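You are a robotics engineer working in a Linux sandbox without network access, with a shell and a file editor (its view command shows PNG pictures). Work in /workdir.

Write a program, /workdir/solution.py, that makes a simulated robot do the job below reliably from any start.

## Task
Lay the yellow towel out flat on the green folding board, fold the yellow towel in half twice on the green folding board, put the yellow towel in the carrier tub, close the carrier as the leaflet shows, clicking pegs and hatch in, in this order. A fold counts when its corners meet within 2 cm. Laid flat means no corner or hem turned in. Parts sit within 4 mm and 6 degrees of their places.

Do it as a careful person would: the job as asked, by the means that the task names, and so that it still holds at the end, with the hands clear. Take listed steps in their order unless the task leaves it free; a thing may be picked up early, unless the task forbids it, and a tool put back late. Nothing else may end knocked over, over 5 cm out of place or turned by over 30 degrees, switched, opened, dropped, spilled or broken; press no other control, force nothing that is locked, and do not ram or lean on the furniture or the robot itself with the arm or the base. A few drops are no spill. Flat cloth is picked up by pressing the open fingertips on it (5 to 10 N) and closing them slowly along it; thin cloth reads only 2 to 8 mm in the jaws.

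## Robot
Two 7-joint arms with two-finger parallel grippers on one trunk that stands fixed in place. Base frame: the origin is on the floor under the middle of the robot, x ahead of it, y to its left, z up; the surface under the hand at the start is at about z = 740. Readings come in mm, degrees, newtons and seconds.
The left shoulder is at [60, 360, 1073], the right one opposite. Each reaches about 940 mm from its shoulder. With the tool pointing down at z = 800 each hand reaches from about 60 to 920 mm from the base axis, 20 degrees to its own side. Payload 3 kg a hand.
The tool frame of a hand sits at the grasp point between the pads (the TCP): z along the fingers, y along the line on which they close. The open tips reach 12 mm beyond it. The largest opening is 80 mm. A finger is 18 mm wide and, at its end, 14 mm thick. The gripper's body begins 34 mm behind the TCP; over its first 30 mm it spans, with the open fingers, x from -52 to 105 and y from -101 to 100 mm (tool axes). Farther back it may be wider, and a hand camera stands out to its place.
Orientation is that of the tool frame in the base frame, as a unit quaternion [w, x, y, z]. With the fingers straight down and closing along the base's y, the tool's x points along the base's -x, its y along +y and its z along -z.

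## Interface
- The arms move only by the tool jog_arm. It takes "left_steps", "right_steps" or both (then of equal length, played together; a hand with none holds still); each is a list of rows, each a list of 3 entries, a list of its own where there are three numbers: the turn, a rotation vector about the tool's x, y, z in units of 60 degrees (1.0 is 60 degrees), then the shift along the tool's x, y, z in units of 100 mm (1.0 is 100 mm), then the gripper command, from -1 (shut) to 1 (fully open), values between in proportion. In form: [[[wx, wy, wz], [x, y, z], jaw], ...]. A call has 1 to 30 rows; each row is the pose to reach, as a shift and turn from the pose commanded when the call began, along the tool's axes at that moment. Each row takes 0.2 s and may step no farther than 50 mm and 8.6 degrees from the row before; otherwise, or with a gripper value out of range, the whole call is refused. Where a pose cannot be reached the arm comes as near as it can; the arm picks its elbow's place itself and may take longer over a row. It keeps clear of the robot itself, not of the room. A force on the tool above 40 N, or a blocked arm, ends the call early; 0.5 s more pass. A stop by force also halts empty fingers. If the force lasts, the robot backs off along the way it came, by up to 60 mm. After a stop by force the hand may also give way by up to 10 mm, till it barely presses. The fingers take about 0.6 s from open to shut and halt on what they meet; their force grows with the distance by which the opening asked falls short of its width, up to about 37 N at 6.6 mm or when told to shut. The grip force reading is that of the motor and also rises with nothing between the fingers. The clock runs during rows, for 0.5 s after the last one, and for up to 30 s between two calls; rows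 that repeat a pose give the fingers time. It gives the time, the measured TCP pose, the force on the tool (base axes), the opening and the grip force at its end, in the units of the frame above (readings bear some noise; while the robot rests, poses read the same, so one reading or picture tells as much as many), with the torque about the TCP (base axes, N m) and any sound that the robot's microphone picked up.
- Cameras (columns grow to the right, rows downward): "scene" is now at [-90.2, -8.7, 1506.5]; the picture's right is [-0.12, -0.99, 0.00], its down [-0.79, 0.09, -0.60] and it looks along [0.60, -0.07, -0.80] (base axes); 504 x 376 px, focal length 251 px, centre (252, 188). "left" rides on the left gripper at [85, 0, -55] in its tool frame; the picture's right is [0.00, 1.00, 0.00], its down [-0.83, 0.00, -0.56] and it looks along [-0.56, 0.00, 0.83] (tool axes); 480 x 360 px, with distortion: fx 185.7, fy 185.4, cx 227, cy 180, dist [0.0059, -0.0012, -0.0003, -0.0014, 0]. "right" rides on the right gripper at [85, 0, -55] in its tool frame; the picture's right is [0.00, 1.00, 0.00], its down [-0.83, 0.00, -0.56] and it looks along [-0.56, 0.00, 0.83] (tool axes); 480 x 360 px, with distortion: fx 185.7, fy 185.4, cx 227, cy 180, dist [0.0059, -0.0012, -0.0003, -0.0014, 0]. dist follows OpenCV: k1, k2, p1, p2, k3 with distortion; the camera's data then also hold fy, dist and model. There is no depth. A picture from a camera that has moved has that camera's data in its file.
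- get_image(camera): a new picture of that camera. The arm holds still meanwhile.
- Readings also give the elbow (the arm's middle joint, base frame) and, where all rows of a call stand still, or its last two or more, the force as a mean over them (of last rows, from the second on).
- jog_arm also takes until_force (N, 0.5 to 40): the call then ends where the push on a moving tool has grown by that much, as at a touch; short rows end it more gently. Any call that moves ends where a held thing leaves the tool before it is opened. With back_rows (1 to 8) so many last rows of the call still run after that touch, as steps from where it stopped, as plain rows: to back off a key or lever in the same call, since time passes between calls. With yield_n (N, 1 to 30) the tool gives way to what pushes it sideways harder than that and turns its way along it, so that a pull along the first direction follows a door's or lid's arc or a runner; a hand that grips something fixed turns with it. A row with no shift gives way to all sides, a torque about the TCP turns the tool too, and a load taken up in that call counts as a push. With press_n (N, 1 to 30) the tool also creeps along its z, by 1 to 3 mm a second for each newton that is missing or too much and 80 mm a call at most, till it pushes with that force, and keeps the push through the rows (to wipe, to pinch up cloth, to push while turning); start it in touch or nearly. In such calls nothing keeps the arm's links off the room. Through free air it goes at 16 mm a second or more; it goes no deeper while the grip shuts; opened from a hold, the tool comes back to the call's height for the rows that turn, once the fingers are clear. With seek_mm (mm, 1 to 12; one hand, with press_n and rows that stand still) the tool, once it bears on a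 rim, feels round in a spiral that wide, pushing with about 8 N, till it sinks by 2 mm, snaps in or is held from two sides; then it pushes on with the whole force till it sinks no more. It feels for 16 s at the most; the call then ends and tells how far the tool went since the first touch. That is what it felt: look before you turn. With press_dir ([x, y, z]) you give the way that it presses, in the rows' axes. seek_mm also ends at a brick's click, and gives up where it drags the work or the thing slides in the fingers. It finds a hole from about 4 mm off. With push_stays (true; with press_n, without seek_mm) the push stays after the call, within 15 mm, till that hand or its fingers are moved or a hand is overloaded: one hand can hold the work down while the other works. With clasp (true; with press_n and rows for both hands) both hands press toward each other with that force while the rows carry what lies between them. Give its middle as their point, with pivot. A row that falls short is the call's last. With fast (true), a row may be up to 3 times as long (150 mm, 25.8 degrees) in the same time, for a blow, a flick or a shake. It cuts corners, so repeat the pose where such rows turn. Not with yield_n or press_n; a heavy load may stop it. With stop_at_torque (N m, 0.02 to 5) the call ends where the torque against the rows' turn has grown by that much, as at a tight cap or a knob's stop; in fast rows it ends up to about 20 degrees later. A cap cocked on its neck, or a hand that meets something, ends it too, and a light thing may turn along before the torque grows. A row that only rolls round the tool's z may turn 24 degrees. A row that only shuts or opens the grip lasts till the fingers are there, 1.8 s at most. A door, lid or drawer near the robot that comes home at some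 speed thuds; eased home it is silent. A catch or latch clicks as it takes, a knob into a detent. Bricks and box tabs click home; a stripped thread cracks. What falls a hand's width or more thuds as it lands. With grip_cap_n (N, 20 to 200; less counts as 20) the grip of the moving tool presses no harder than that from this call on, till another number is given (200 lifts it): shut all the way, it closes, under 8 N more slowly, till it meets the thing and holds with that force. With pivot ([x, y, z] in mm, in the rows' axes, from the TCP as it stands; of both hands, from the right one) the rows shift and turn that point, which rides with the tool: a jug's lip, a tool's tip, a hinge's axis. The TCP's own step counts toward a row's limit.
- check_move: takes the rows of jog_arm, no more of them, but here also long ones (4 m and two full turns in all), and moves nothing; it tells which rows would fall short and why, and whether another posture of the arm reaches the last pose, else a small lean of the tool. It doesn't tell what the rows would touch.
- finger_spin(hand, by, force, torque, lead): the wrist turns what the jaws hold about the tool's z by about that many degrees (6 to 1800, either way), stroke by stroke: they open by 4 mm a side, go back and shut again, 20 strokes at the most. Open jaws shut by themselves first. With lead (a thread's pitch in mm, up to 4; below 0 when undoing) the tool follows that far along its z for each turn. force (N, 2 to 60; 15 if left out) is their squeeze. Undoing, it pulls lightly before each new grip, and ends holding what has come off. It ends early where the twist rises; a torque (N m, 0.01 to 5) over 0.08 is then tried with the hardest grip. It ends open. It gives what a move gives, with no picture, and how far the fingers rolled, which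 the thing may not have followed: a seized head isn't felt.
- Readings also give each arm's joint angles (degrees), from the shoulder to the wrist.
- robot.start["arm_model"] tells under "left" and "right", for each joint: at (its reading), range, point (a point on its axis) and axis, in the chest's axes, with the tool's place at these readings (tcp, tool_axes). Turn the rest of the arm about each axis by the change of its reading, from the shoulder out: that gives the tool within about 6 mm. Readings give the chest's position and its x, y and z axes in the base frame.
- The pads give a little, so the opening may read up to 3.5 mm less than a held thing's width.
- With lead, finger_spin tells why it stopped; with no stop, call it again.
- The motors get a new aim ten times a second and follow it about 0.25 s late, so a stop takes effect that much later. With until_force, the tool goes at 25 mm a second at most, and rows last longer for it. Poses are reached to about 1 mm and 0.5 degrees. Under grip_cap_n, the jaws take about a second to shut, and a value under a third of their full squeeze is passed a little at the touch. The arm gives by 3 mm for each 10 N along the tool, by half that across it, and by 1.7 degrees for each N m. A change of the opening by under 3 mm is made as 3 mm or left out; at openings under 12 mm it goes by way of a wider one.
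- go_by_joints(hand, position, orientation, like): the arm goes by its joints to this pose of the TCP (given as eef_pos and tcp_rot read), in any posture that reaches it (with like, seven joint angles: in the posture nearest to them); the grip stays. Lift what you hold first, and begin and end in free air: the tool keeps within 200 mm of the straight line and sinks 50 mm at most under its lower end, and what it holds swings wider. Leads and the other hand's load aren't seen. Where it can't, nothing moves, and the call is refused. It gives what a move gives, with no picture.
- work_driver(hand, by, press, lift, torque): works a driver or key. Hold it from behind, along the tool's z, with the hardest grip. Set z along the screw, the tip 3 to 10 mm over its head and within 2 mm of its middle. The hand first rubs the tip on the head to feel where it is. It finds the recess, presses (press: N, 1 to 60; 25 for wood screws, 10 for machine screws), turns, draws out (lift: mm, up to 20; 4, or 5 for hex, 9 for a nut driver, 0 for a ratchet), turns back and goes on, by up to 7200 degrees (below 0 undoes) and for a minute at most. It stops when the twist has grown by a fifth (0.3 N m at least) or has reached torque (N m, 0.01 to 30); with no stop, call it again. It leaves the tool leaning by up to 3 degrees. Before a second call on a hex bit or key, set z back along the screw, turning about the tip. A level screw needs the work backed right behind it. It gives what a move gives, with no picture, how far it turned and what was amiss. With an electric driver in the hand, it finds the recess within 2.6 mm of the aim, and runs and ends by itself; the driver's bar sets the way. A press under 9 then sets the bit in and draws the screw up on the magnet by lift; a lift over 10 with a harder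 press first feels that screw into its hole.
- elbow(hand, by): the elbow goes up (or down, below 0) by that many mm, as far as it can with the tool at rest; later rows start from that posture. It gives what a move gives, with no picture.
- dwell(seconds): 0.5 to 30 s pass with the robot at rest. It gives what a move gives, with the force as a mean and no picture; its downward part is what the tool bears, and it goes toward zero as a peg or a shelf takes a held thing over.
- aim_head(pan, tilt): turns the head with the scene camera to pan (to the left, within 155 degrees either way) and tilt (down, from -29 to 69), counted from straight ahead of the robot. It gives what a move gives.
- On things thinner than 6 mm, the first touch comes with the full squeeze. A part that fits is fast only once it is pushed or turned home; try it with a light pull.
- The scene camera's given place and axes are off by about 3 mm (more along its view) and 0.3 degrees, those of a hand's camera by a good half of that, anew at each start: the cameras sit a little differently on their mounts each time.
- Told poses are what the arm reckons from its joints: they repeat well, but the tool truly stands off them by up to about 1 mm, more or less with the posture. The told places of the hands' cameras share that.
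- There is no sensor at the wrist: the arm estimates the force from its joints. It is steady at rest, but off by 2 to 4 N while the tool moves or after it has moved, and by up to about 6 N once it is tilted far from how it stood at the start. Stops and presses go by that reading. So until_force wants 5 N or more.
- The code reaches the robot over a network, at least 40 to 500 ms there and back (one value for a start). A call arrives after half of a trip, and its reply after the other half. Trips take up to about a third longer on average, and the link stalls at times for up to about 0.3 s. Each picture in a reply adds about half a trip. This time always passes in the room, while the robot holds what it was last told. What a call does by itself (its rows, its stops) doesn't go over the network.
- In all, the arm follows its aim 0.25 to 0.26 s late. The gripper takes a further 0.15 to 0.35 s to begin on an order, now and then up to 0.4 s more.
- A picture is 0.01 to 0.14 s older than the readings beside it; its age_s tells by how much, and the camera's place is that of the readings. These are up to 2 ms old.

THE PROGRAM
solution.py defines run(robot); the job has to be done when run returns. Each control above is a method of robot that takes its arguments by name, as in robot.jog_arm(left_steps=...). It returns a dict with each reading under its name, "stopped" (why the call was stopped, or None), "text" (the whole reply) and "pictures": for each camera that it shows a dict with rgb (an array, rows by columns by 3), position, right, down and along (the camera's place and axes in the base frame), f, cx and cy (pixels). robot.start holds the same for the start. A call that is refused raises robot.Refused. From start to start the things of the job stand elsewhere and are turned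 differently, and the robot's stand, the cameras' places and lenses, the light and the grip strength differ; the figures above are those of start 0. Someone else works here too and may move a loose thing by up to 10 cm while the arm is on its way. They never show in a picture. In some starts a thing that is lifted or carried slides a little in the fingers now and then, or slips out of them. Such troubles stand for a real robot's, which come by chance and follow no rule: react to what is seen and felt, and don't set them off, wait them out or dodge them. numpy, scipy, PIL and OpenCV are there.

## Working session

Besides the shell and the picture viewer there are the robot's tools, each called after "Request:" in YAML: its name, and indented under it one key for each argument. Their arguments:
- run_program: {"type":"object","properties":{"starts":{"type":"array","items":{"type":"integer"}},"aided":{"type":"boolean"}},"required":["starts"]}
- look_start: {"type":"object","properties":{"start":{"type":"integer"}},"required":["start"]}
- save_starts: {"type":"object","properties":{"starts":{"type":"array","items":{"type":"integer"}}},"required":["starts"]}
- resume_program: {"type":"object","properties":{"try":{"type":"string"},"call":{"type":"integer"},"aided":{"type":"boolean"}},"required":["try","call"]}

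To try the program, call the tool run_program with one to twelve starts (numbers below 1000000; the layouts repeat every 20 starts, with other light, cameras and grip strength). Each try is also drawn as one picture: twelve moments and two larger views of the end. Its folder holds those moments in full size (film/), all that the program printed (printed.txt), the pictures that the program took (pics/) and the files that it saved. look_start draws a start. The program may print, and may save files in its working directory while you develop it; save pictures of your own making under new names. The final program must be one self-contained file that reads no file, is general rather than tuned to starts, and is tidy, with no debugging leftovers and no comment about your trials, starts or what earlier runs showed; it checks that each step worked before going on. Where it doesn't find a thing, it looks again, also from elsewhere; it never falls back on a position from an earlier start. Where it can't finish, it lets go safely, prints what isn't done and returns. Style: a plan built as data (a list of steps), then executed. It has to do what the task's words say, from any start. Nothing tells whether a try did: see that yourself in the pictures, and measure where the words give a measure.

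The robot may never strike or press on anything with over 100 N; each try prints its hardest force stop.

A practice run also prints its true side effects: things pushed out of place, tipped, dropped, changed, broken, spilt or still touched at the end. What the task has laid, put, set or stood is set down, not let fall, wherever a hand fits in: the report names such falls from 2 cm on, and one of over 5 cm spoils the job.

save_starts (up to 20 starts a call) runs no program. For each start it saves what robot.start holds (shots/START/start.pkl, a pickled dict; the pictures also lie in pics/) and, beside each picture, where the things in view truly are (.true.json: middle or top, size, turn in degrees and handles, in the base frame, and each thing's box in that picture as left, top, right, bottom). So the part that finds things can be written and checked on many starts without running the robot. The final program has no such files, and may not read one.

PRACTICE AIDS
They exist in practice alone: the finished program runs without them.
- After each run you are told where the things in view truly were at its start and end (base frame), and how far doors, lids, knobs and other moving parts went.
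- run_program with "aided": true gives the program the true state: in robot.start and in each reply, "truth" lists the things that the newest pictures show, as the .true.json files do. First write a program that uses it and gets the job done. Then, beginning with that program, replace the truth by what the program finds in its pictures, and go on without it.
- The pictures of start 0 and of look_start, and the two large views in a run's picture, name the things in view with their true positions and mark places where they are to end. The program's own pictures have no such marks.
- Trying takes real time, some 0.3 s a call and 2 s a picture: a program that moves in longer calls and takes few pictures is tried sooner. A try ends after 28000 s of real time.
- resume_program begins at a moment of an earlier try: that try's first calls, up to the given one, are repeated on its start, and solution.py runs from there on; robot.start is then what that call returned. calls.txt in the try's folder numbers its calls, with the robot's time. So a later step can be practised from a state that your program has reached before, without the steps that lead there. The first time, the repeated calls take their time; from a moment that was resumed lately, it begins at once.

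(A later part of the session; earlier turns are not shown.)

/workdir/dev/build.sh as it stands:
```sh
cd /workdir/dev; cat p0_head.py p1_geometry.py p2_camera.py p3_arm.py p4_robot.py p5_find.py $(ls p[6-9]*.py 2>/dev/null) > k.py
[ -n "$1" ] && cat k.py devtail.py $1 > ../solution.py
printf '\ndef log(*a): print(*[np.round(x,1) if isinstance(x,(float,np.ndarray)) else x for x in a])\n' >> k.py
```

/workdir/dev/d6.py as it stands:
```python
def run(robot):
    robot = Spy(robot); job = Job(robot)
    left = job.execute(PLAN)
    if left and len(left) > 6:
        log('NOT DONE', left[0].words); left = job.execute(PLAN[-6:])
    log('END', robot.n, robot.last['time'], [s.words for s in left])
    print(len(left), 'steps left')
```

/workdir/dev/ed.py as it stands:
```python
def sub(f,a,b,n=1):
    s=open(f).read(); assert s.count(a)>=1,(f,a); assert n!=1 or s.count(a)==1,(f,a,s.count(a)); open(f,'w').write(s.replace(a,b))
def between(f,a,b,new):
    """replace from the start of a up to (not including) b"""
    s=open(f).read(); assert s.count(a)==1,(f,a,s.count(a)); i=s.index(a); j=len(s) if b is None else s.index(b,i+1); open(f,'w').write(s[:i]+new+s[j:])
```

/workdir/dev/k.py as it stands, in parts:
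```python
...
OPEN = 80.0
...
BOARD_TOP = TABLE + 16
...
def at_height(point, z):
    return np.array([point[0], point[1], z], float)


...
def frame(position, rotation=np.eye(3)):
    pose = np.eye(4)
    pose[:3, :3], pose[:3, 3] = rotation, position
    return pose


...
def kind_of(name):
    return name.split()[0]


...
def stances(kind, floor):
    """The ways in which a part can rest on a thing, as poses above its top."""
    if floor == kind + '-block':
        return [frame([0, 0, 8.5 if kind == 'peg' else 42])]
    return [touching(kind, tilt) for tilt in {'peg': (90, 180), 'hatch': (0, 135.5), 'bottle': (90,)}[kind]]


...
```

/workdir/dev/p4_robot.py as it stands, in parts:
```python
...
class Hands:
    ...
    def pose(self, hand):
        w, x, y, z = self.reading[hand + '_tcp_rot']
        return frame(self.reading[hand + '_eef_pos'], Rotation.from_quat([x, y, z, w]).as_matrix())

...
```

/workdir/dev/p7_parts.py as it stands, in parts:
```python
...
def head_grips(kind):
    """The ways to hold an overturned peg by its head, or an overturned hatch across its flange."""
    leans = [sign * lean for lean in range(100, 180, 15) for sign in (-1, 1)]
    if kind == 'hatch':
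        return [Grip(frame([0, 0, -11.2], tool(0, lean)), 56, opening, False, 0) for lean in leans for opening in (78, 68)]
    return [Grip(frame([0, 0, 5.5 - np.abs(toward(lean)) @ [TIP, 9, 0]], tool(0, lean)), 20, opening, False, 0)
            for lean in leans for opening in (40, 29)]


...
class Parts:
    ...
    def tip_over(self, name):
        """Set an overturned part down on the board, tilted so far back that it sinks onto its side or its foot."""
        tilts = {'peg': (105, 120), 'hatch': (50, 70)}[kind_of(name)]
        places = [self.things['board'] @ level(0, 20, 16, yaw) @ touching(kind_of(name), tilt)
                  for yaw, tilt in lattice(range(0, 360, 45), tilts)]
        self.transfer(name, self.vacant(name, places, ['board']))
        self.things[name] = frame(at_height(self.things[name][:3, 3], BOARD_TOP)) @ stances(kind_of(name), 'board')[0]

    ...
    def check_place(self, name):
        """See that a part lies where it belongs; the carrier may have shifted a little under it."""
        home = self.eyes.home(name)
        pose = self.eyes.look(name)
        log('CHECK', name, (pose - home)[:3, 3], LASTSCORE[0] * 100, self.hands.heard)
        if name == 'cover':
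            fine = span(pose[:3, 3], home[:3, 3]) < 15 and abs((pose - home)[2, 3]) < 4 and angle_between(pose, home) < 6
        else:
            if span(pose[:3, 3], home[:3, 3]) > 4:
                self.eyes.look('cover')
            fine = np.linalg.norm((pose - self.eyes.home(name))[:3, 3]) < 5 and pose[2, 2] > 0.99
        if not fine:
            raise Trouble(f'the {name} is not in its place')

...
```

View /workdir/v/a.png

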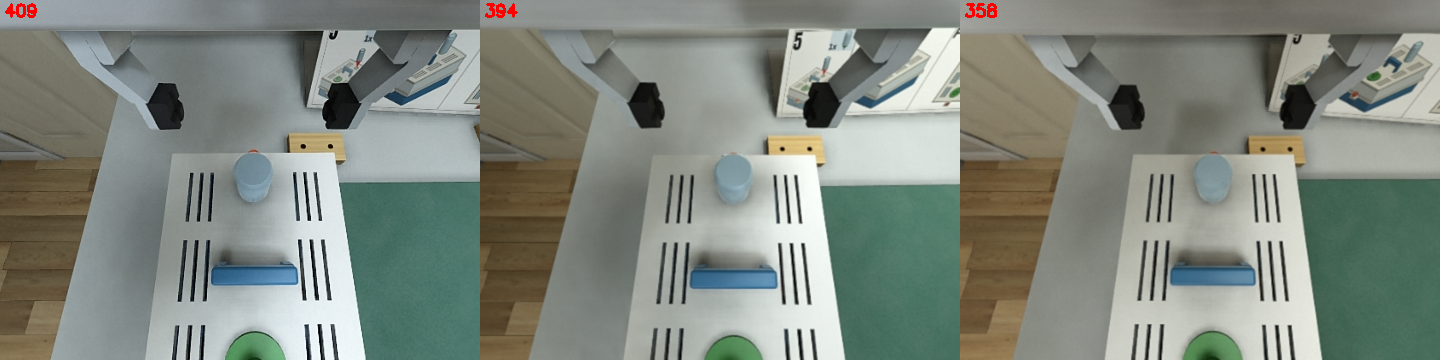

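```bash
cd /workdir/dev; cat > /tmp/e.py <<'E'
from ed import *
sub('p7_parts.py', "for lean in leans for opening in (78, 68)]", "for lean in leans for opening in (OPEN, 68)]")
sub('p7_parts.py', "self.things[name] = frame(at_height(self.things[name][:3, 3], BOARD_TOP)) @ stances(kind_of(name), 'board')[0]", "self.things[name] = frame(at_height(places[0][:3, 3], BOARD_TOP)) @ stances(kind_of(name), 'board')[0]")
sub('p7_parts.py', "[:3, 3]) < 5 and pose[2, 2] > 0.99", "[:3, 3]) < 7 and pose[2, 2] > 0.99")
E
PYTHONPATH=. python3 /tmp/e.py; sh build.sh d6.py; cat p2_camera.py | head -5 >/dev/null; cat p4_robot.py
```

```text
# ---------------------------------------------------------------- moving

class Hands:
    """The two arms, moved in absolute poses and kept clear of the known things."""

    def __init__(self, robot):
        self.robot = robot
        self.reading = robot.start
        chest = frame(self.reading['chest position'], np.array(self.reading['chest axes'], float).T)
        self.arms = {hand: Arm(self.reading['arm_model'][hand], chest) for hand in HANDS}
        self.grip = dict.fromkeys(HANDS, OPEN)
        self.load = dict.fromkeys(HANDS, NO_LOAD)
        self.things = {}
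        self.heard = ''
        self.chance = np.random.default_rng(0)

    def pose(self, hand):
        w, x, y, z = self.reading[hand + '_tcp_rot']
        return frame(self.reading[hand + '_eef_pos'], Rotation.from_quat([x, y, z, w]).as_matrix())

    def angles(self, hand):
        return np.array(self.reading[hand + '_joint angles'], float)

    def opening(self, hand):
        return self.reading[hand + '_opening']

    def force(self, hand):
        return np.array(self.reading[hand + '_contact_force'], float)

    def forget(self, sound):
        self.heard = self.heard.replace(sound, '')

    def free(self):
        return [hand for hand in HANDS if not len(self.load[hand])]

    def obstacles(self, without=(), widen=0.0):
        """The table, then the things; those may be widened to the sides."""
        boxes = [box(frame([0, 0, TABLE]), (230, -1500, -100), (1500, 1500, 0))]
        for name, pose in self.things.items():
            if name not in without:
                more = widen * (np.abs(pose[2, :3]) < 0.7)
                boxes += [box(pose, low - more, high + more) for low, high in SHAPES[kind_of(name)]]
        return boxes

    def room(self, hand, angles, opening, without=(), load=None, margin=0.0):
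        """Least distance of arm, hand and load from the obstacles, for each posture."""
        poses, links = self.arms[hand].links(angles)
        balls = np.vstack([hand_balls(opening, margin), self.load[hand] if load is None else load])
        return clearance(np.concatenate([posed(balls, poses), links], 1), self.obstacles(without))

    def rate(self, hand, courses, opening, without=()):
        """How awkward and how tight each course of poses is for the empty hand, and the posture to begin it in."""
        courses = np.asarray(courses)
        first, costs = self.arms[hand].postures(courses[:, 0])
        usable = np.flatnonzero(np.isfinite(costs))
        angles, room = first[usable], np.inf
        for poses in courses[usable % len(courses)].transpose(1, 0, 2, 3):
            angles, strain = self.arms[hand].refine(poses, angles)
            costs[usable] = np.maximum(costs[usable], strain)
            room = np.minimum(room, self.room(hand, angles, opening, without, NO_LOAD, 16))
        costs[usable] += np.where(room < -14.5, np.inf, np.clip(-room, 0, None) ** 2 / 100)
        return easiest(first, costs)[::-1]

    def choose(self, hands, courses, opening, prices=0.0):
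        """The best of some courses: the hand, the course's number and the posture to begin it in."""
        rated = {hand: self.rate(hand, courses, opening) for hand in hands}
        cost, hand, number = min((cost, hand, number) for hand in hands
                                 for number, cost in enumerate(rated[hand][0] + prices))
        if cost > 1.5: log('CHOOSE', hand, number, cost)
        if not np.isfinite(cost):
            raise Trouble(f'there is no room to work at {courses[0][0][:3, 3].round()}')
        return hand, number, rated[hand][1][number]

    def follow(self, paths, **options):
        """Play rows of (pose, opening) for one or both hands; tells why it stopped, if it did."""
        count = len(next(iter(paths.values())))
        origins = {hand: self.pose(hand) for hand in paths}
        for first in range(0, count, 30):
            steps = {}
            for hand, path in paths.items():
                rows = path[first:first + 30]
                local = np.linalg.inv(origins[hand]) @ np.array([pose for pose, _ in rows])
                turns = np.degrees(Rotation.from_matrix(local[:, :3, :3]).as_rotvec()) / 60
                steps[hand + '_steps'] = [[spin.tolist(), (pose[:3, 3] / 100).tolist(), 2 * float(opening) / OPEN - 1]
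                                          for spin, pose, (_, opening) in zip(turns, local, rows)]
                origins[hand], self.grip[hand] = rows[-1]
            self.reading = self.robot.jog_arm(**steps, **options)
            self.heard += str(self.reading.get('heard') or '')
            if self.reading['stopped']:
                return self.reading['stopped']
        return None

    def through(self, ways, step=40.0, opening=None, hold=0, **options):
        """Go along straight lines through lists of poses, the hands keeping pace."""
        here = {hand: self.pose(hand) for hand in ways}
        paths = {hand: [] for hand in ways}
        for goals in zip(*ways.values()):
            legs = list(zip(ways, goals))
            count = int(max(max(np.linalg.norm(goal[:3, 3] - here[hand][:3, 3]) / step,
                                angle_between(here[hand], goal) / 8) for hand, goal in legs)) + 1
            for hand, goal in legs:
                grip = self.grip[hand] if opening is None else opening
                paths[hand] += [(blend(here[hand], goal, (row + 1) / count), grip) for row in range(count)]
                here[hand] = goal
        return self.follow({hand: path + path[-1:] * hold for hand, path in paths.items()}, **options)

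    def move(self, hand, *poses, within=6.0, **options):
        """Go through the poses; being stopped on the way or falling short is trouble."""
        stopped = self.through({hand: poses}, **options)
        if stopped or np.linalg.norm((self.pose(hand) - poses[-1])[:3, 3]) > within:
            raise Trouble(f"the {hand} hand was {stopped or 'at the end of its reach'}")

    def jaws(self, hands, *openings, **options):
        return self.follow({hand: [(self.pose(hand), opening) for opening in openings] for hand in hands}, **options)

    def swing(self, hand, pose, angles, halvings=3):
        """Go by the joints to a pose in a given posture; in two halves where the way bends much or is refused."""
        postures = np.linspace(self.angles(hand), angles, 9)
        path = self.arms[hand].forward(postures)[0]
        bow = path[:, :3, 3] - np.linspace(path[0], path[-1], 9)[:, :3, 3]
        if not halvings or np.linalg.norm(bow, axis=1).max() < 190 and path[:, 2, 3].min() > path[::8, 2, 3].min() - 40:
            x, y, z, w = Rotation.from_matrix(pose[:3, :3]).as_quat()
            try:
                self.reading = self.robot.go_by_joints(hand=hand, position=pose[:3, 3].tolist(),
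                                                       orientation=[w, x, y, z], like=angles.tolist())
                if self.reading['stopped']:
                    raise Trouble(f"the {hand} hand was {self.reading['stopped']}")
                return
            except self.robot.Refused:
                if not halvings:
                    raise
        self.swing(hand, path[4], postures[4], halvings - 1)
        self.swing(hand, pose, angles, halvings - 1)

    def rises(self, hand, pose, posture):
        """The free ways up from a pose, each with its price and last posture; a cramped arm may tilt and reach out."""
        arm, found = self.arms[hand], []
        out = unit(at_height(pose[:3, 3] - arm.points[0], 0))
        least = min(self.room(hand, posture[None], self.grip[hand])[0], 5) - 2
        for tilt, bend in ((0, np.inf), (0.2, np.inf), (0.12, 45)):
            way, angles, worst = [pose], posture[None], 0.0
            for lift in np.arange(0, max(1100 - pose[2, 3], 1), 17.0):
                drift = max(lift - bend, 0)
                if lift:
                    way = way + [frame(pose[:3, 3] + lift * Z + drift * out,
                                       turn(np.cross(out, Z), tilt * lift + 0.15 * drift) @ pose[:3, :3])]
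                    angles, (strain,) = arm.refine(way[-1][None], angles, 6)
                    worst = max(worst, min(strain, 20))
                    if worst > 6 and lift > 35 or self.room(hand, angles, self.grip[hand])[0] < least:
                        break
                if not tilt or drift or lift and np.isinf(bend):
                    price = lift + 4 * max(CRUISE - way[-1][2, 3], 0) + 20 * worst + 60 * (tilt > 0) + 25 * (drift > 0)
                    found.append((price, way, angles[0]))
            if lift > 120:
                break
        return found

    def clear(self, hand, first, vias, last, gain, count):
        """Those postures by way of which a swing keeps clear, gaining so much room for each mm away from its ends."""
        angles = np.concatenate([np.linspace(first, vias, count, axis=1), np.linspace(vias, last, count, axis=1)], 1)
        room = self.room(hand, angles.reshape(-1, 7), self.grip[hand]).reshape(-1, 2 * count)
        places = self.arms[hand].forward(angles.reshape(-1, 7))[0][:, :3, 3].reshape(-1, 2 * count, 3)
        need = np.minimum(*(room[:, [end]] + gain * np.linalg.norm(places - places[:, [end]], axis=2) for end in (0, -1)))
        return vias[(room >= np.clip(need - 4, 4, 30)).all(1)]

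    def route(self, hand, goal, angles, scatter, gain):
        """A clear and short swing to above a goal: the way up, a posture in between, the way down and its first posture.

        The posture on the way is picked from some that scatter by so many degrees about the direct swing.
        """
        arm = self.arms[hand]
        pairs = sorted(itertools.product(self.rises(hand, self.pose(hand), self.angles(hand))[::2],
                                         self.rises(hand, goal, angles)), key=lambda pair: pair[0][0] + pair[1][0])
        for (_, up, first), (_, down, last) in pairs[:5] if scatter else pairs:
            vias = (first + last)[None] / 2
            if scatter:
                vias = first + self.chance.uniform(0.2, 1, (400, 1)) * (last - first) + self.chance.normal(0, scatter, (400, 7))
                places = arm.forward(vias)[0][:, :3, 3]
                detours = sum(np.linalg.norm(places - way[-1][:3, 3], axis=1) for way in (up, down))
                usable = (places[:, 0] > 300) & (np.abs(places[:, 2] - 1100) < 190) & (arm.strain(vias)[0] < 2.5)
                vias = vias[[number for number in detours.argsort() if usable[number]]]
            for count in (12, 80):
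                vias = self.clear(hand, first, vias, last, gain, count)[:25] if len(vias) else vias
            if len(vias):
                return up, vias[0], down[::-1], last
        return None

    def climb(self, hand, way, **options):
        """Go up or down a way; slowly where it bends, as a quick arm cuts corners."""
        if span(way[0][:3, 3], way[-1][:3, 3]) > 1:
            self.move(hand, *way[1:], step=9, **options)
        elif way[1:]:
            self.move(hand, way[-1], step=34, **options)

    def cross(self, hand, goal, angles, scatter, gain):
        """Go up, across by the joints, and down to a pose; tells whether there was a way."""
        route = self.route(hand, goal, angles, scatter, gain)
        if not route:
            return False
        up, via, down, last = route
        if gain < 0.2: log('   gain', gain * 100)
        self.climb(hand, up, within=40)
        try:
            if scatter:
                log('   via', via.round())
                self.swing(hand, self.arms[hand].forward(via[None])[0][0], via)
            self.swing(hand, down[0], last)
        except self.robot.Refused:
            log('   refused', down[0][:3, 3], last.round())
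            return False
        self.climb(hand, down)
        return True

    def lift_off(self):
        """Raise the hands that are down among the things."""
        for hand in HANDS:
            if self.pose(hand)[2, 3] < CRUISE:
                self.through({hand: [shifted(self.pose(hand), 30 * Z)]}, step=10)

    def rest_pose(self, hand):
        return frame([160, 960 * SIDE[hand], 1080], tool(80 * SIDE[hand]))

    def park(self, hand):
        if np.linalg.norm(self.pose(hand)[:3, 3] - self.rest_pose(hand)[:3, 3]) > 20:
            self.travel(hand, self.rest_pose(hand), alone=False)

    def reach(self, hand, goal, angles, gains=(0.25, 0.1, 0)):
        """Cross to a pose by the roomiest way that is found; tells whether there was one."""
        return any(self.cross(hand, goal, angles, scatter, gain) for gain in gains for scatter in (0, 15, 25, 35))

    def travel(self, hand, goal, angles=None, opening=None, alone=True):
        """Go through free air to a pose, if need be by way of a place above the table."""
        if alone:
            self.park(OTHER[hand])
        if opening is not None and abs(opening - self.grip[hand]) > 1:
            self.jaws([hand], opening)
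        if angles is None:
            angles = self.arms[hand].solve([goal])[0][0]
        high = frame([560, 360 * SIDE[hand], 1120], tool(0))
        if not (self.reach(hand, goal, angles, (0.25, 0.1))
                or self.reach(hand, high, self.arms[hand].solve([high])[0][0]) and self.reach(hand, goal, angles)):
            raise Trouble(f'the {hand} hand finds no way to {goal[:3, 3].round()}')

    def viewpoint(self, target, distance, hands=HANDS, slant=0.0, without=(), yaws=range(-180, 180, 30)):
        """The hand, pose and posture that best show the target from that far, near that slant."""
        choices = lattice(yaws, (0, 17, CAMERA_LEAN, 50))
        poses, eyes = [], []
        for facing, lean in choices:
            rotation = tool(facing, lean - CAMERA_LEAN)
            eyes.append(target - distance * tool(facing, lean)[:, 2])
            poses.append(frame(eyes[-1] - rotation @ CAMERA_AT, rotation))
        sight = target + np.linspace(0.25, 1, 12)[None, :, None] * (np.array(eyes) - target)[:, None]
        hidden = clearance(np.dstack([sight, np.full(sight.shape[:2], 15.0)]), self.obstacles(without)[1:]) < 0
        price = np.abs(choices[:, 0]) / 150 + np.abs(choices[:, 1] - slant) / 30 + 5 * hidden
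        best = []
        for hand in hands:
            angles, strain = self.arms[hand].solve(poses)
            cost = price + strain + np.where(self.room(hand, angles, OPEN) < 20, np.inf, 0)
            cost += span(self.pose(hand)[:3, 3], target) / 1500
            best.append((cost.min(), hand, poses[cost.argmin()], angles[cost.argmin()]))
        cost, hand, pose, angles = min(best, key=lambda choice: choice[0])
        if not np.isfinite(cost):
            raise Trouble(f'no hand can look at {np.round(target)}')
        return hand, pose, angles
```

Request:
run_program:
  starts: [234,233,242,243,244,245,246,247,248,249,250,251]
  aided: true

```text
start 234: the program ran to its end; ended at 768 s after 342 calls; force stops 0; side effects: none; picture: runs/066_start234/film.png
truly, at the start (base frame, mm): yellow towel middle [542.0, 79.0, 764.0], its own corners [[674.0, -58.0, 759.0], [667.0, 247.0, 759.0], [502.0, 112.0, 764.0], [416.0, -52.0, 759.0]], 77% lying open; green folding board top [538.0, 98.0, 756.0], turned 90.0 degrees; carrier tub top [548.0, 428.0, 744.0], turned -90.0 degrees; carrier cover middle [537.0, -267.0, 795.0], turned -94.0 degrees; drinking bottle middle [741.0, 155.0, 757.0], turned -9.0 degrees; cover peg middle [783.0, 55.0, 750.0], turned 1.0 degrees; cover peg middle [735.0, -28.0, 750.0], turned -106.0 degrees; feeding hatch middle [756.0, -188.0, 776.0], turned 86.0 degrees; green folding board middle [538.0, 98.0, 748.0], turned -90.0 degrees; carrier tub middle [548.0, 428.0, 771.0], turned -90.0 degrees; peg block middle [735.0, 313.0, 751.0], turned -90.0 degrees; bottle block middle [759.0, -155.0, 757.0], turned -94.0 degrees
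truly, at the end (base frame, mm): yellow towel middle [553.0, 422.0, 764.0], its own corners [[618.0, 495.0, 762.0], [608.0, 486.0, 747.0], [624.0, 487.0, 749.0], [619.0, 492.0, 757.0]], 21% lying open; green folding board top [538.0, 98.0, 756.0], turned 90.0 degrees; carrier cover middle [549.0, 428.0, 848.0], turned -90.0 degrees; drinking bottle middle [634.0, 428.0, 882.0], turned -162.0 degrees; cover peg middle [403.0, 427.0, 802.0], turned 168.0 degrees; feeding hatch middle [469.0, 428.0, 873.0], turned 124.0 degrees
0 steps left

start 233: the program ran to its end; ended at 887 s after 368 calls; force stops 0; side effects: none; picture: runs/066_start233/film.png
truly, at the start (base frame, mm): yellow towel middle [437.0, -14.0, 764.0], its own corners [[574.0, -146.0, 759.0], [557.0, 158.0, 759.0], [397.0, 18.0, 764.0], [316.0, -149.0, 759.0]], 78% lying open; green folding board top [433.0, 7.0, 756.0], turned 89.0 degrees; carrier tub top [448.0, 328.0, 744.0], turned -90.0 degrees; carrier cover middle [435.0, -385.0, 795.0], turned 175.0 degrees; drinking bottle middle [640.0, -365.0, 757.0], turned -96.0 degrees; cover peg middle [665.0, 61.0, 750.0], turned -74.0 degrees; cover peg middle [638.0, -62.0, 750.0], turned -62.0 degrees; feeding hatch middle [647.0, -241.0, 776.0], turned 94.0 degrees; bottle block middle [644.0, -208.0, 757.0], turned -86.0 degrees; peg block middle [635.0, 213.0, 751.0], turned -90.0 degrees; green folding board middle [433.0, 7.0, 748.0], turned -91.0 degrees; carrier tub middle [448.0, 328.0, 771.0], turned -90.0 degrees; leaflet middle [813.0, -38.0, 873.0], turned -86.0 degrees
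truly, at the end (base frame, mm): yellow towel middle [438.0, 323.0, 758.0], its own corners [[506.0, 399.0, 762.0], [508.0, 392.0, 747.0], [519.0, 390.0, 751.0], [517.0, 397.0, 756.0]], 26% lying open; green folding board top [433.0, 7.0, 756.0], turned 89.0 degrees; carrier cover middle [440.0, 327.0, 848.0], turned -90.0 degrees; drinking bottle middle [524.0, 327.0, 882.0], turned -162.0 degrees; cover peg middle [587.0, 327.0, 802.0], turned -10.0 degrees; cover peg middle [295.0, 328.0, 802.0], turned 167.0 degrees; feeding hatch middle [360.0, 328.0, 873.0], turned 150.0 degrees
truly, parts that move: door lever turns from 0 (shut) to 40 (open) degrees: -0 at the start, -0 to -0 on the way, -0 at the end
Could not set the cover on the tub: the cover does not go in.
0 steps left

start 242: the program ran to its end; ended at 1238 s after 596 calls; force stops 2, the hardest at 40 N; side effects: none; picture: runs/066_start242/film.png
truly, at the start (base frame, mm): yellow towel middle [579.0, 70.0, 764.0], its own corners [[714.0, -64.0, 759.0], [702.0, 240.0, 759.0], [539.0, 103.0, 764.0], [456.0, -63.0, 759.0]], 78% lying open; green folding board top [588.0, 98.0, 756.0], turned 90.0 degrees; carrier tub top [598.0, 428.0, 744.0], turned -90.0 degrees; carrier cover middle [598.0, -237.0, 795.0], turned -90.0 degrees; drinking bottle middle [780.0, 149.0, 757.0], turned 172.0 degrees; cover peg middle [837.0, 356.0, 750.0], turned -93.0 degrees; cover peg middle [813.0, 236.0, 750.0], turned -111.0 degrees; feeding hatch middle [791.0, -150.0, 776.0], turned 93.0 degrees; carrier tub middle [598.0, 428.0, 771.0], turned -90.0 degrees; green folding board middle [588.0, 98.0, 748.0], turned -90.0 degrees; bottle block middle [790.0, -117.0, 757.0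], turned -87.0 degrees; peg block middle [785.0, 313.0, 751.0], turned -90.0 degrees
truly, at the end (base frame, mm): yellow towel middle [538.0, 71.0, 758.0], its own corners [[638.0, -127.0, 758.0], [690.0, 228.0, 759.0], [439.0, 263.0, 762.0], [390.0, -85.0, 742.0]], 99% lying open; green folding board top [588.0, 98.0, 756.0], turned 90.0 degrees; carrier cover middle [596.0, 427.0, 848.0], turned -90.0 degrees; drinking bottle middle [780.0, 149.0, 757.0], turned 172.0 degrees; cover peg middle [451.0, 428.0, 802.0], turned -169.0 degrees; cover peg middle [813.0, 236.0, 750.0], turned -111.0 degrees; feeding hatch middle [791.0, -150.0, 776.0], turned 93.0 degrees
Could not lay the towel out flat on the board: there is no room to work at [462. -50. 819.].
Could not lay the towel out flat on the board: there is no room to work at [437. -60. 819.].
Could not lay the towel out flat on the board: the towel does not come to lie flat.
Could not lay the towel out flat on the board: the towel does not come to lie flat.
Could not click the far peg in: there is no way to take the peg far to its place.
Could not click the far peg in: there is no way to take the peg far to its place.
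Could not click the far peg in: there is no way to take the peg far to its place.
Could not click the far peg in: there is no way to take the peg far to its place.
4 steps left

start 243: the program ran to its end; ended at 852 s after 383 calls; force stops 0; side effects: none; picture: runs/066_start243/film.png
truly, at the start (base frame, mm): yellow towel middle [494.0, -95.0, 764.0], its own corners [[630.0, -228.0, 758.0], [615.0, 76.0, 759.0], [454.0, -63.0, 764.0], [372.0, -229.0, 759.0]], 77% lying open; green folding board top [470.0, -97.0, 756.0], turned 89.0 degrees; carrier tub top [498.0, 228.0, 744.0], turned -90.0 degrees; carrier cover middle [474.0, -508.0, 795.0], turned -167.0 degrees; drinking bottle middle [687.0, -255.0, 790.0], turned -97.0 degrees; cover peg middle [694.0, 270.0, 750.0], turned 5.0 degrees; cover peg middle [772.0, 200.0, 750.0], turned 0.0 degrees; feeding hatch middle [679.0, -326.0, 776.0], turned 83.0 degrees; carrier tub middle [498.0, 228.0, 771.0], turned -90.0 degrees; peg block middle [685.0, 113.0, 751.0], turned -90.0 degrees; bottle block middle [682.0, -293.0, 757.0], turned -97.0 degrees; green folding board middle [470.0, -97.0, 748.0], turned -91.0 degrees
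truly, at the end (base frame, mm): yellow towel middle [497.0, 218.0, 760.0], its own corners [[562.0, 298.0, 761.0], [564.0, 289.0, 747.0], [572.0, 289.0, 752.0], [566.0, 296.0, 756.0]], 25% lying open; green folding board top [470.0, -97.0, 756.0], turned 89.0 degrees; carrier cover middle [500.0, 228.0, 848.0], turned -90.0 degrees; drinking bottle middle [585.0, 227.0, 882.0], turned -50.0 degrees; cover peg middle [354.0, 229.0, 802.0], turned -168.0 degrees; feeding hatch middle [420.0, 228.0, 873.0], turned 138.0 degrees
Could not click the hatch in: the right hand was stopped in row 6 (right hand): the force on the tool changed by as much as was asked; the commanded pose now lies on the row's line, as far along as the tool got.
0 steps left

start 244: the program ran to its end; ended at 904 s after 422 calls; force stops 0; side effects: none; picture: runs/066_start244/film.png
truly, at the start (base frame, mm): yellow towel middle [529.0, -53.0, 764.0], its own corners [[666.0, -186.0, 759.0], [649.0, 119.0, 759.0], [489.0, -21.0, 764.0], [408.0, -188.0, 759.0]], 78% lying open; green folding board top [525.0, -53.0, 756.0], turned 92.0 degrees; carrier tub top [548.0, 278.0, 744.0], turned -90.0 degrees; carrier cover middle [505.0, -450.0, 795.0], turned 102.0 degrees; drinking bottle middle [766.0, -143.0, 757.0], turned 57.0 degrees; cover peg middle [756.0, 49.0, 750.0], turned 151.0 degrees; cover peg middle [740.0, -13.0, 750.0], turned -149.0 degrees; feeding hatch middle [751.0, -320.0, 776.0], turned 94.0 degrees; peg block middle [735.0, 163.0, 751.0], turned -90.0 degrees; green folding board middle [525.0, -53.0, 748.0], turned -88.0 degrees; carrier tub middle [548.0, 278.0, 771.0], turned -90.0 degrees; bottle block middle [748.0, -287.0, 757.0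], turned -86.0 degrees; leaflet middle [913.0, -80.0, 873.0], turned -93.0 degrees
truly, at the end (base frame, mm): yellow towel middle [545.0, 273.0, 760.0], its own corners [[616.0, 349.0, 761.0], [612.0, 340.0, 747.0], [626.0, 339.0, 751.0], [617.0, 349.0, 755.0]], 24% lying open; green folding board top [525.0, -53.0, 756.0], turned 92.0 degrees; carrier cover middle [549.0, 279.0, 848.0], turned -90.0 degrees; drinking bottle middle [635.0, 279.0, 882.0], turned 156.0 degrees; feeding hatch middle [469.0, 279.0, 873.0], turned 139.0 degrees
truly, parts that move: door lever turns from 0 (shut) to 40 (open) degrees: -0 at the start, -0 to -0 on the way, -0 at the end
Could not set the cover on the tub: the right hand was stopped in row 6 (right hand): the held thing left the tool; the commanded pose is now the measured one.
Could not stand the bottle in the cover: the left hand was stopped in row 7 (left hand): the held thing left the tool; the commanded pose is now the measured one.
0 steps left

start 245: the program ran to its end; ended at 845 s after 408 calls; force stops 0; side effects: none; picture: runs/066_start245/film.png
truly, at the start (base frame, mm): yellow towel middle [594.0, 105.0, 764.0], its own corners [[730.0, -28.0, 759.0], [715.0, 276.0, 759.0], [554.0, 137.0, 764.0], [472.0, -29.0, 759.0]], 77% lying open; green folding board top [588.0, 98.0, 756.0], turned 90.0 degrees; carrier tub top [598.0, 428.0, 744.0], turned -90.0 degrees; carrier cover middle [614.0, -295.0, 795.0], turned 4.0 degrees; drinking bottle middle [777.0, 82.0, 757.0], turned -166.0 degrees; cover peg middle [819.0, 424.0, 750.0], turned -57.0 degrees; cover peg middle [803.0, -2.0, 750.0], turned -20.0 degrees; feeding hatch middle [790.0, -156.0, 776.0], turned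 92.0 degrees; carrier tub middle [598.0, 428.0, 771.0], turned -90.0 degrees; bottle block middle [789.0, -123.0, 757.0], turned -88.0 degrees; green folding board middle [588.0, 98.0, 748.0], turned -90.0 degrees; peg block middle [785.0, 313.0, 751.0], turned -90.0 degrees
truly, at the end (base frame, mm): yellow towel middle [595.0, 419.0, 759.0], its own corners [[664.0, 494.0, 762.0], [665.0, 488.0, 747.0], [676.0, 486.0, 753.0], [670.0, 494.0, 756.0]], 25% lying open; green folding board top [588.0, 98.0, 756.0], turned 90.0 degrees; carrier cover middle [598.0, 426.0, 848.0], turned -90.0 degrees; drinking bottle middle [682.0, 427.0, 882.0], turned -172.0 degrees; cover peg middle [744.0, 428.0, 802.0], turned 12.0 degrees; feeding hatch middle [518.0, 426.0, 873.0], turned 163.0 degrees
0 steps left

start 246: the program ran to its end; ended at 760 s after 369 calls; force stops 0; side effects: none; picture: runs/066_start246/film.png
truly, at the start (base frame, mm): yellow towel middle [537.0, -95.0, 764.0], its own corners [[665.0, -235.0, 759.0], [666.0, 70.0, 759.0], [498.0, -61.0, 764.0], [408.0, -223.0, 759.0]], 76% lying open; green folding board top [538.0, -102.0, 756.0], turned 90.0 degrees; carrier tub top [548.0, 228.0, 744.0], turned -90.0 degrees; carrier cover middle [553.0, -537.0, 795.0], turned -176.0 degrees; drinking bottle middle [743.0, 16.0, 757.0], turned 135.0 degrees; cover peg middle [774.0, 193.0, 750.0], turned 43.0 degrees; cover peg middle [741.0, -111.0, 750.0], turned -50.0 degrees; feeding hatch middle [751.0, -356.0, 776.0], turned 93.0 degrees; carrier tub middle [548.0, 228.0, 771.0], turned -90.0 degrees; peg block middle [735.0, 113.0, 751.0], turned -90.0 degrees; green folding board middle [538.0, -102.0, 748.0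], turned -90.0 degrees; bottle block middle [750.0, -323.0, 757.0], turned -87.0 degrees
truly, at the end (base frame, mm): yellow towel middle [543.0, 221.0, 759.0], its own corners [[618.0, 285.0, 764.0], [615.0, 284.0, 747.0], [623.0, 289.0, 752.0], [626.0, 285.0, 757.0]], 25% lying open; green folding board top [538.0, -102.0, 756.0], turned 90.0 degrees; carrier cover middle [547.0, 230.0, 848.0], turned -90.0 degrees; drinking bottle middle [632.0, 231.0, 882.0], turned 10.0 degrees; cover peg middle [401.0, 229.0, 802.0], turned -167.0 degrees; cover peg middle [693.0, 229.0, 802.0], turned -10.0 degrees; feeding hatch middle [467.0, 230.0, 873.0], turned 147.0 degrees
truly, parts that move: door lever turns from 0 (shut) to 40 (open) degrees: -0 at the start, -0 to -0 on the way, -0 at the end
0 steps left

start 247: the program ran to its end; ended at 820 s after 417 calls; force stops 0; side effects: none; picture: runs/066_start247/film.png
truly, at the start (base frame, mm): yellow towel middle [544.0, 105.0, 764.0], its own corners [[680.0, -28.0, 759.0], [665.0, 276.0, 759.0], [504.0, 137.0, 764.0], [422.0, -29.0, 759.0]], 77% lying open; green folding board top [526.0, 98.0, 756.0], turned 89.0 degrees; carrier tub top [548.0, 428.0, 744.0], turned -90.0 degrees; carrier cover middle [616.0, -346.0, 795.0], turned -83.0 degrees; drinking bottle middle [783.0, 76.0, 757.0], turned -34.0 degrees; cover peg middle [781.0, 198.0, 750.0], turned -135.0 degrees; cover peg middle [772.0, 418.0, 750.0], turned 138.0 degrees; feeding hatch middle [764.0, -99.0, 776.0], turned 103.0 degrees; carrier tub middle [548.0, 428.0, 771.0], turned -90.0 degrees; green folding board middle [526.0, 98.0, 748.0], turned -91.0 degrees
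truly, at the end (base frame, mm): yellow towel middle [552.0, 421.0, 760.0], its own corners [[626.0, 486.0, 764.0], [606.0, 496.0, 747.0], [623.0, 496.0, 751.0], [623.0, 496.0, 757.0]], 24% lying open; green folding board top [526.0, 98.0, 756.0], turned 89.0 degrees; carrier cover middle [550.0, 428.0, 848.0], turned -90.0 degrees; drinking bottle middle [635.0, 428.0, 882.0], turned 104.0 degrees; cover peg middle [403.0, 429.0, 802.0], turned -121.0 degrees; feeding hatch middle [470.0, 428.0, 873.0], turned 73.0 degrees
truly, parts that move: door lever turns from 0 (shut) to 40 (open) degrees: -0 at the start, -0 to -0 on the way, -0 at the end
Could not click the far peg in: the peg far has moved.
0 steps left

start 248: the program ran to its end; ended at 857 s after 358 calls; force stops 0; side effects: none; picture: runs/066_start248/film.png
truly, at the start (base frame, mm): yellow towel middle [435.0, 110.0, 764.0], its own corners [[575.0, -19.0, 759.0], [550.0, 285.0, 759.0], [394.0, 141.0, 764.0], [317.0, -28.0, 759.0]], 77% lying open; green folding board top [438.0, 98.0, 756.0], turned 90.0 degrees; carrier tub top [448.0, 428.0, 744.0], turned -90.0 degrees; carrier cover middle [437.0, -243.0, 795.0], turned -91.0 degrees; drinking bottle middle [635.0, -87.0, 790.0], turned -90.0 degrees; cover peg middle [703.0, 370.0, 750.0], turned -170.0 degrees; cover peg middle [649.0, 187.0, 750.0], turned -170.0 degrees; feeding hatch middle [635.0, -158.0, 776.0], turned 90.0 degrees; carrier tub middle [448.0, 428.0, 771.0], turned -90.0 degrees; bottle block middle [635.0, -125.0, 757.0], turned -90.0 degrees; peg block middle [635.0, 313.0, 751.0], turned -90.0 degrees; leaflet middle [802.0, 29.0, 873.0], turned -95.0 degrees; green folding board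 middle [438.0, 98.0, 748.0], turned -90.0 degrees
truly, at the end (base frame, mm): yellow towel middle [444.0, 421.0, 759.0], its own corners [[512.0, 497.0, 761.0], [514.0, 491.0, 747.0], [523.0, 490.0, 752.0], [519.0, 497.0, 755.0]], 25% lying open; green folding board top [438.0, 98.0, 756.0], turned 90.0 degrees; carrier cover middle [451.0, 429.0, 848.0], turned -90.0 degrees; drinking bottle middle [536.0, 430.0, 882.0], turned -44.0 degrees; cover peg middle [304.0, 429.0, 802.0], turned -169.0 degrees; feeding hatch middle [371.0, 429.0, 873.0], turned 127.0 degrees
0 steps left

start 249: the program ran to its end; ended at 759 s after 330 calls; force stops 0; side effects: none; picture: runs/066_start249/film.png
truly, at the start (base frame, mm): yellow towel middle [433.0, -56.0, 764.0], its own corners [[570.0, -188.0, 759.0], [553.0, 117.0, 759.0], [393.0, -24.0, 764.0], [312.0, -191.0, 759.0]], 77% lying open; green folding board top [434.0, -47.0, 756.0], turned 89.0 degrees; carrier tub top [448.0, 278.0, 744.0], turned -90.0 degrees; carrier cover middle [445.0, -463.0, 795.0], turned -88.0 degrees; drinking bottle middle [634.0, -127.0, 757.0], turned 137.0 degrees; cover peg middle [639.0, -17.0, 750.0], turned 143.0 degrees; cover peg middle [668.0, 57.0, 750.0], turned -6.0 degrees; feeding hatch middle [638.0, -294.0, 776.0], turned 92.0 degrees; peg block middle [635.0, 163.0, 751.0], turned -90.0 degrees; bottle block middle [637.0, -261.0, 757.0], turned -88.0 degrees; carrier tub middle [448.0, 278.0, 771.0], turned -90.0 degrees; green folding board middle [434.0, -47.0, 748.0], turned -91.0 degrees; leaflet middle [819.0, -79.0, 873.0], turned -90.0 degrees
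truly, at the end (base frame, mm): yellow towel middle [453.0, 266.0, 761.0], its own corners [[510.0, 344.0, 768.0], [517.0, 338.0, 747.0], [523.0, 343.0, 751.0], [526.0, 346.0, 756.0]], 24% lying open; green folding board top [435.0, -47.0, 756.0], turned 89.0 degrees; carrier cover middle [451.0, 281.0, 848.0], turned -90.0 degrees; drinking bottle middle [536.0, 281.0, 882.0], turned -72.0 degrees; cover peg middle [304.0, 280.0, 802.0], turned 170.0 degrees; feeding hatch middle [371.0, 280.0, 873.0], turned 146.0 degrees
0 steps left

start 250: the program ran to its end; ended at 861 s after 408 calls; force stops 0; side effects: none; picture: runs/066_start250/film.png
truly, at the start (base frame, mm): yellow towel middle [485.0, -55.0, 764.0], its own corners [[613.0, -196.0, 759.0], [615.0, 109.0, 759.0], [446.0, -21.0, 764.0], [355.0, -182.0, 759.0]], 76% lying open; green folding board top [481.0, -53.0, 756.0], turned 91.0 degrees; carrier tub top [498.0, 278.0, 744.0], turned -90.0 degrees; carrier cover middle [503.0, -449.0, 795.0], turned -174.0 degrees; drinking bottle middle [690.0, -158.0, 757.0], turned 116.0 degrees; cover peg middle [694.0, -33.0, 750.0], turned -150.0 degrees; cover peg middle [767.0, 146.0, 750.0], turned 22.0 degrees; feeding hatch middle [700.0, -315.0, 776.0], turned 87.0 degrees; carrier tub middle [498.0, 278.0, 771.0], turned -90.0 degrees; bottle block middle [702.0, -282.0, 757.0], turned -93.0 degrees; peg block middle [685.0, 163.0, 751.0], turned -90.0 degrees; green folding board middle [481.0, -53.0, 748.0], turned -89.0 degrees; leaflet middle [866.0, -140.0, 873.0], turned -94.0 degrees
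truly, at the end (base frame, mm): yellow towel middle [497.0, 270.0, 760.0], its own corners [[566.0, 347.0, 762.0], [566.0, 338.0, 747.0], [575.0, 340.0, 751.0], [579.0, 345.0, 755.0]], 25% lying open; green folding board top [482.0, -53.0, 756.0], turned 91.0 degrees; carrier cover middle [497.0, 281.0, 848.0], turned -90.0 degrees; drinking bottle middle [582.0, 281.0, 882.0], turned 96.0 degrees; cover peg middle [352.0, 281.0, 802.0], turned -169.0 degrees; feeding hatch middle [417.0, 282.0, 873.0], turned 154.0 degrees
Could not click the far peg in: the peg far has moved.
Could not stand the bottle in the cover: the right hand was stopped in row 7 (right hand): the held thing left the tool; the commanded pose is now the measured one.
0 steps left

start 251: the program ran to its end; ended at 896 s after 396 calls; force stops 0; side effects: none; picture: runs/066_start251/film.png
truly, at the start (base frame, mm): yellow towel middle [488.0, -14.0, 764.0], its own corners [[620.0, -151.0, 759.0], [613.0, 154.0, 759.0], [448.0, 19.0, 764.0], [362.0, -145.0, 759.0]], 78% lying open; green folding board top [488.0, -2.0, 756.0], turned 90.0 degrees; carrier tub top [498.0, 328.0, 744.0], turned -90.0 degrees; carrier cover middle [498.0, -337.0, 795.0], turned -90.0 degrees; drinking bottle middle [781.0, -300.0, 757.0], turned 166.0 degrees; cover peg middle [702.0, 114.0, 750.0], turned 134.0 degrees; cover peg middle [690.0, 29.0, 750.0], turned -80.0 degrees; feeding hatch middle [685.0, -250.0, 776.0], turned 90.0 degrees; peg block middle [685.0, 213.0, 751.0], turned -90.0 degrees; bottle block middle [685.0, -217.0, 757.0], turned -90.0 degrees; carrier tub middle [498.0, 328.0, 771.0], turned -90.0 degrees; green folding board middle [488.0, -2.0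, 748.0], turned -90.0 degrees; leaflet middle [847.0, 24.0, 873.0], turned -90.0 degrees
truly, at the end (base frame, mm): yellow towel middle [504.0, 325.0, 764.0], its own corners [[564.0, 400.0, 759.0], [556.0, 392.0, 747.0], [572.0, 392.0, 749.0], [570.0, 395.0, 754.0]], 23% lying open; green folding board top [488.0, -2.0, 756.0], turned 90.0 degrees; carrier cover middle [498.0, 331.0, 848.0], turned -90.0 degrees; drinking bottle middle [583.0, 331.0, 882.0], turned -151.0 degrees; feeding hatch middle [418.0, 330.0, 873.0], turned 151.0 degrees
Could not set the cover on the tub: the cover has moved.
0 steps left
```

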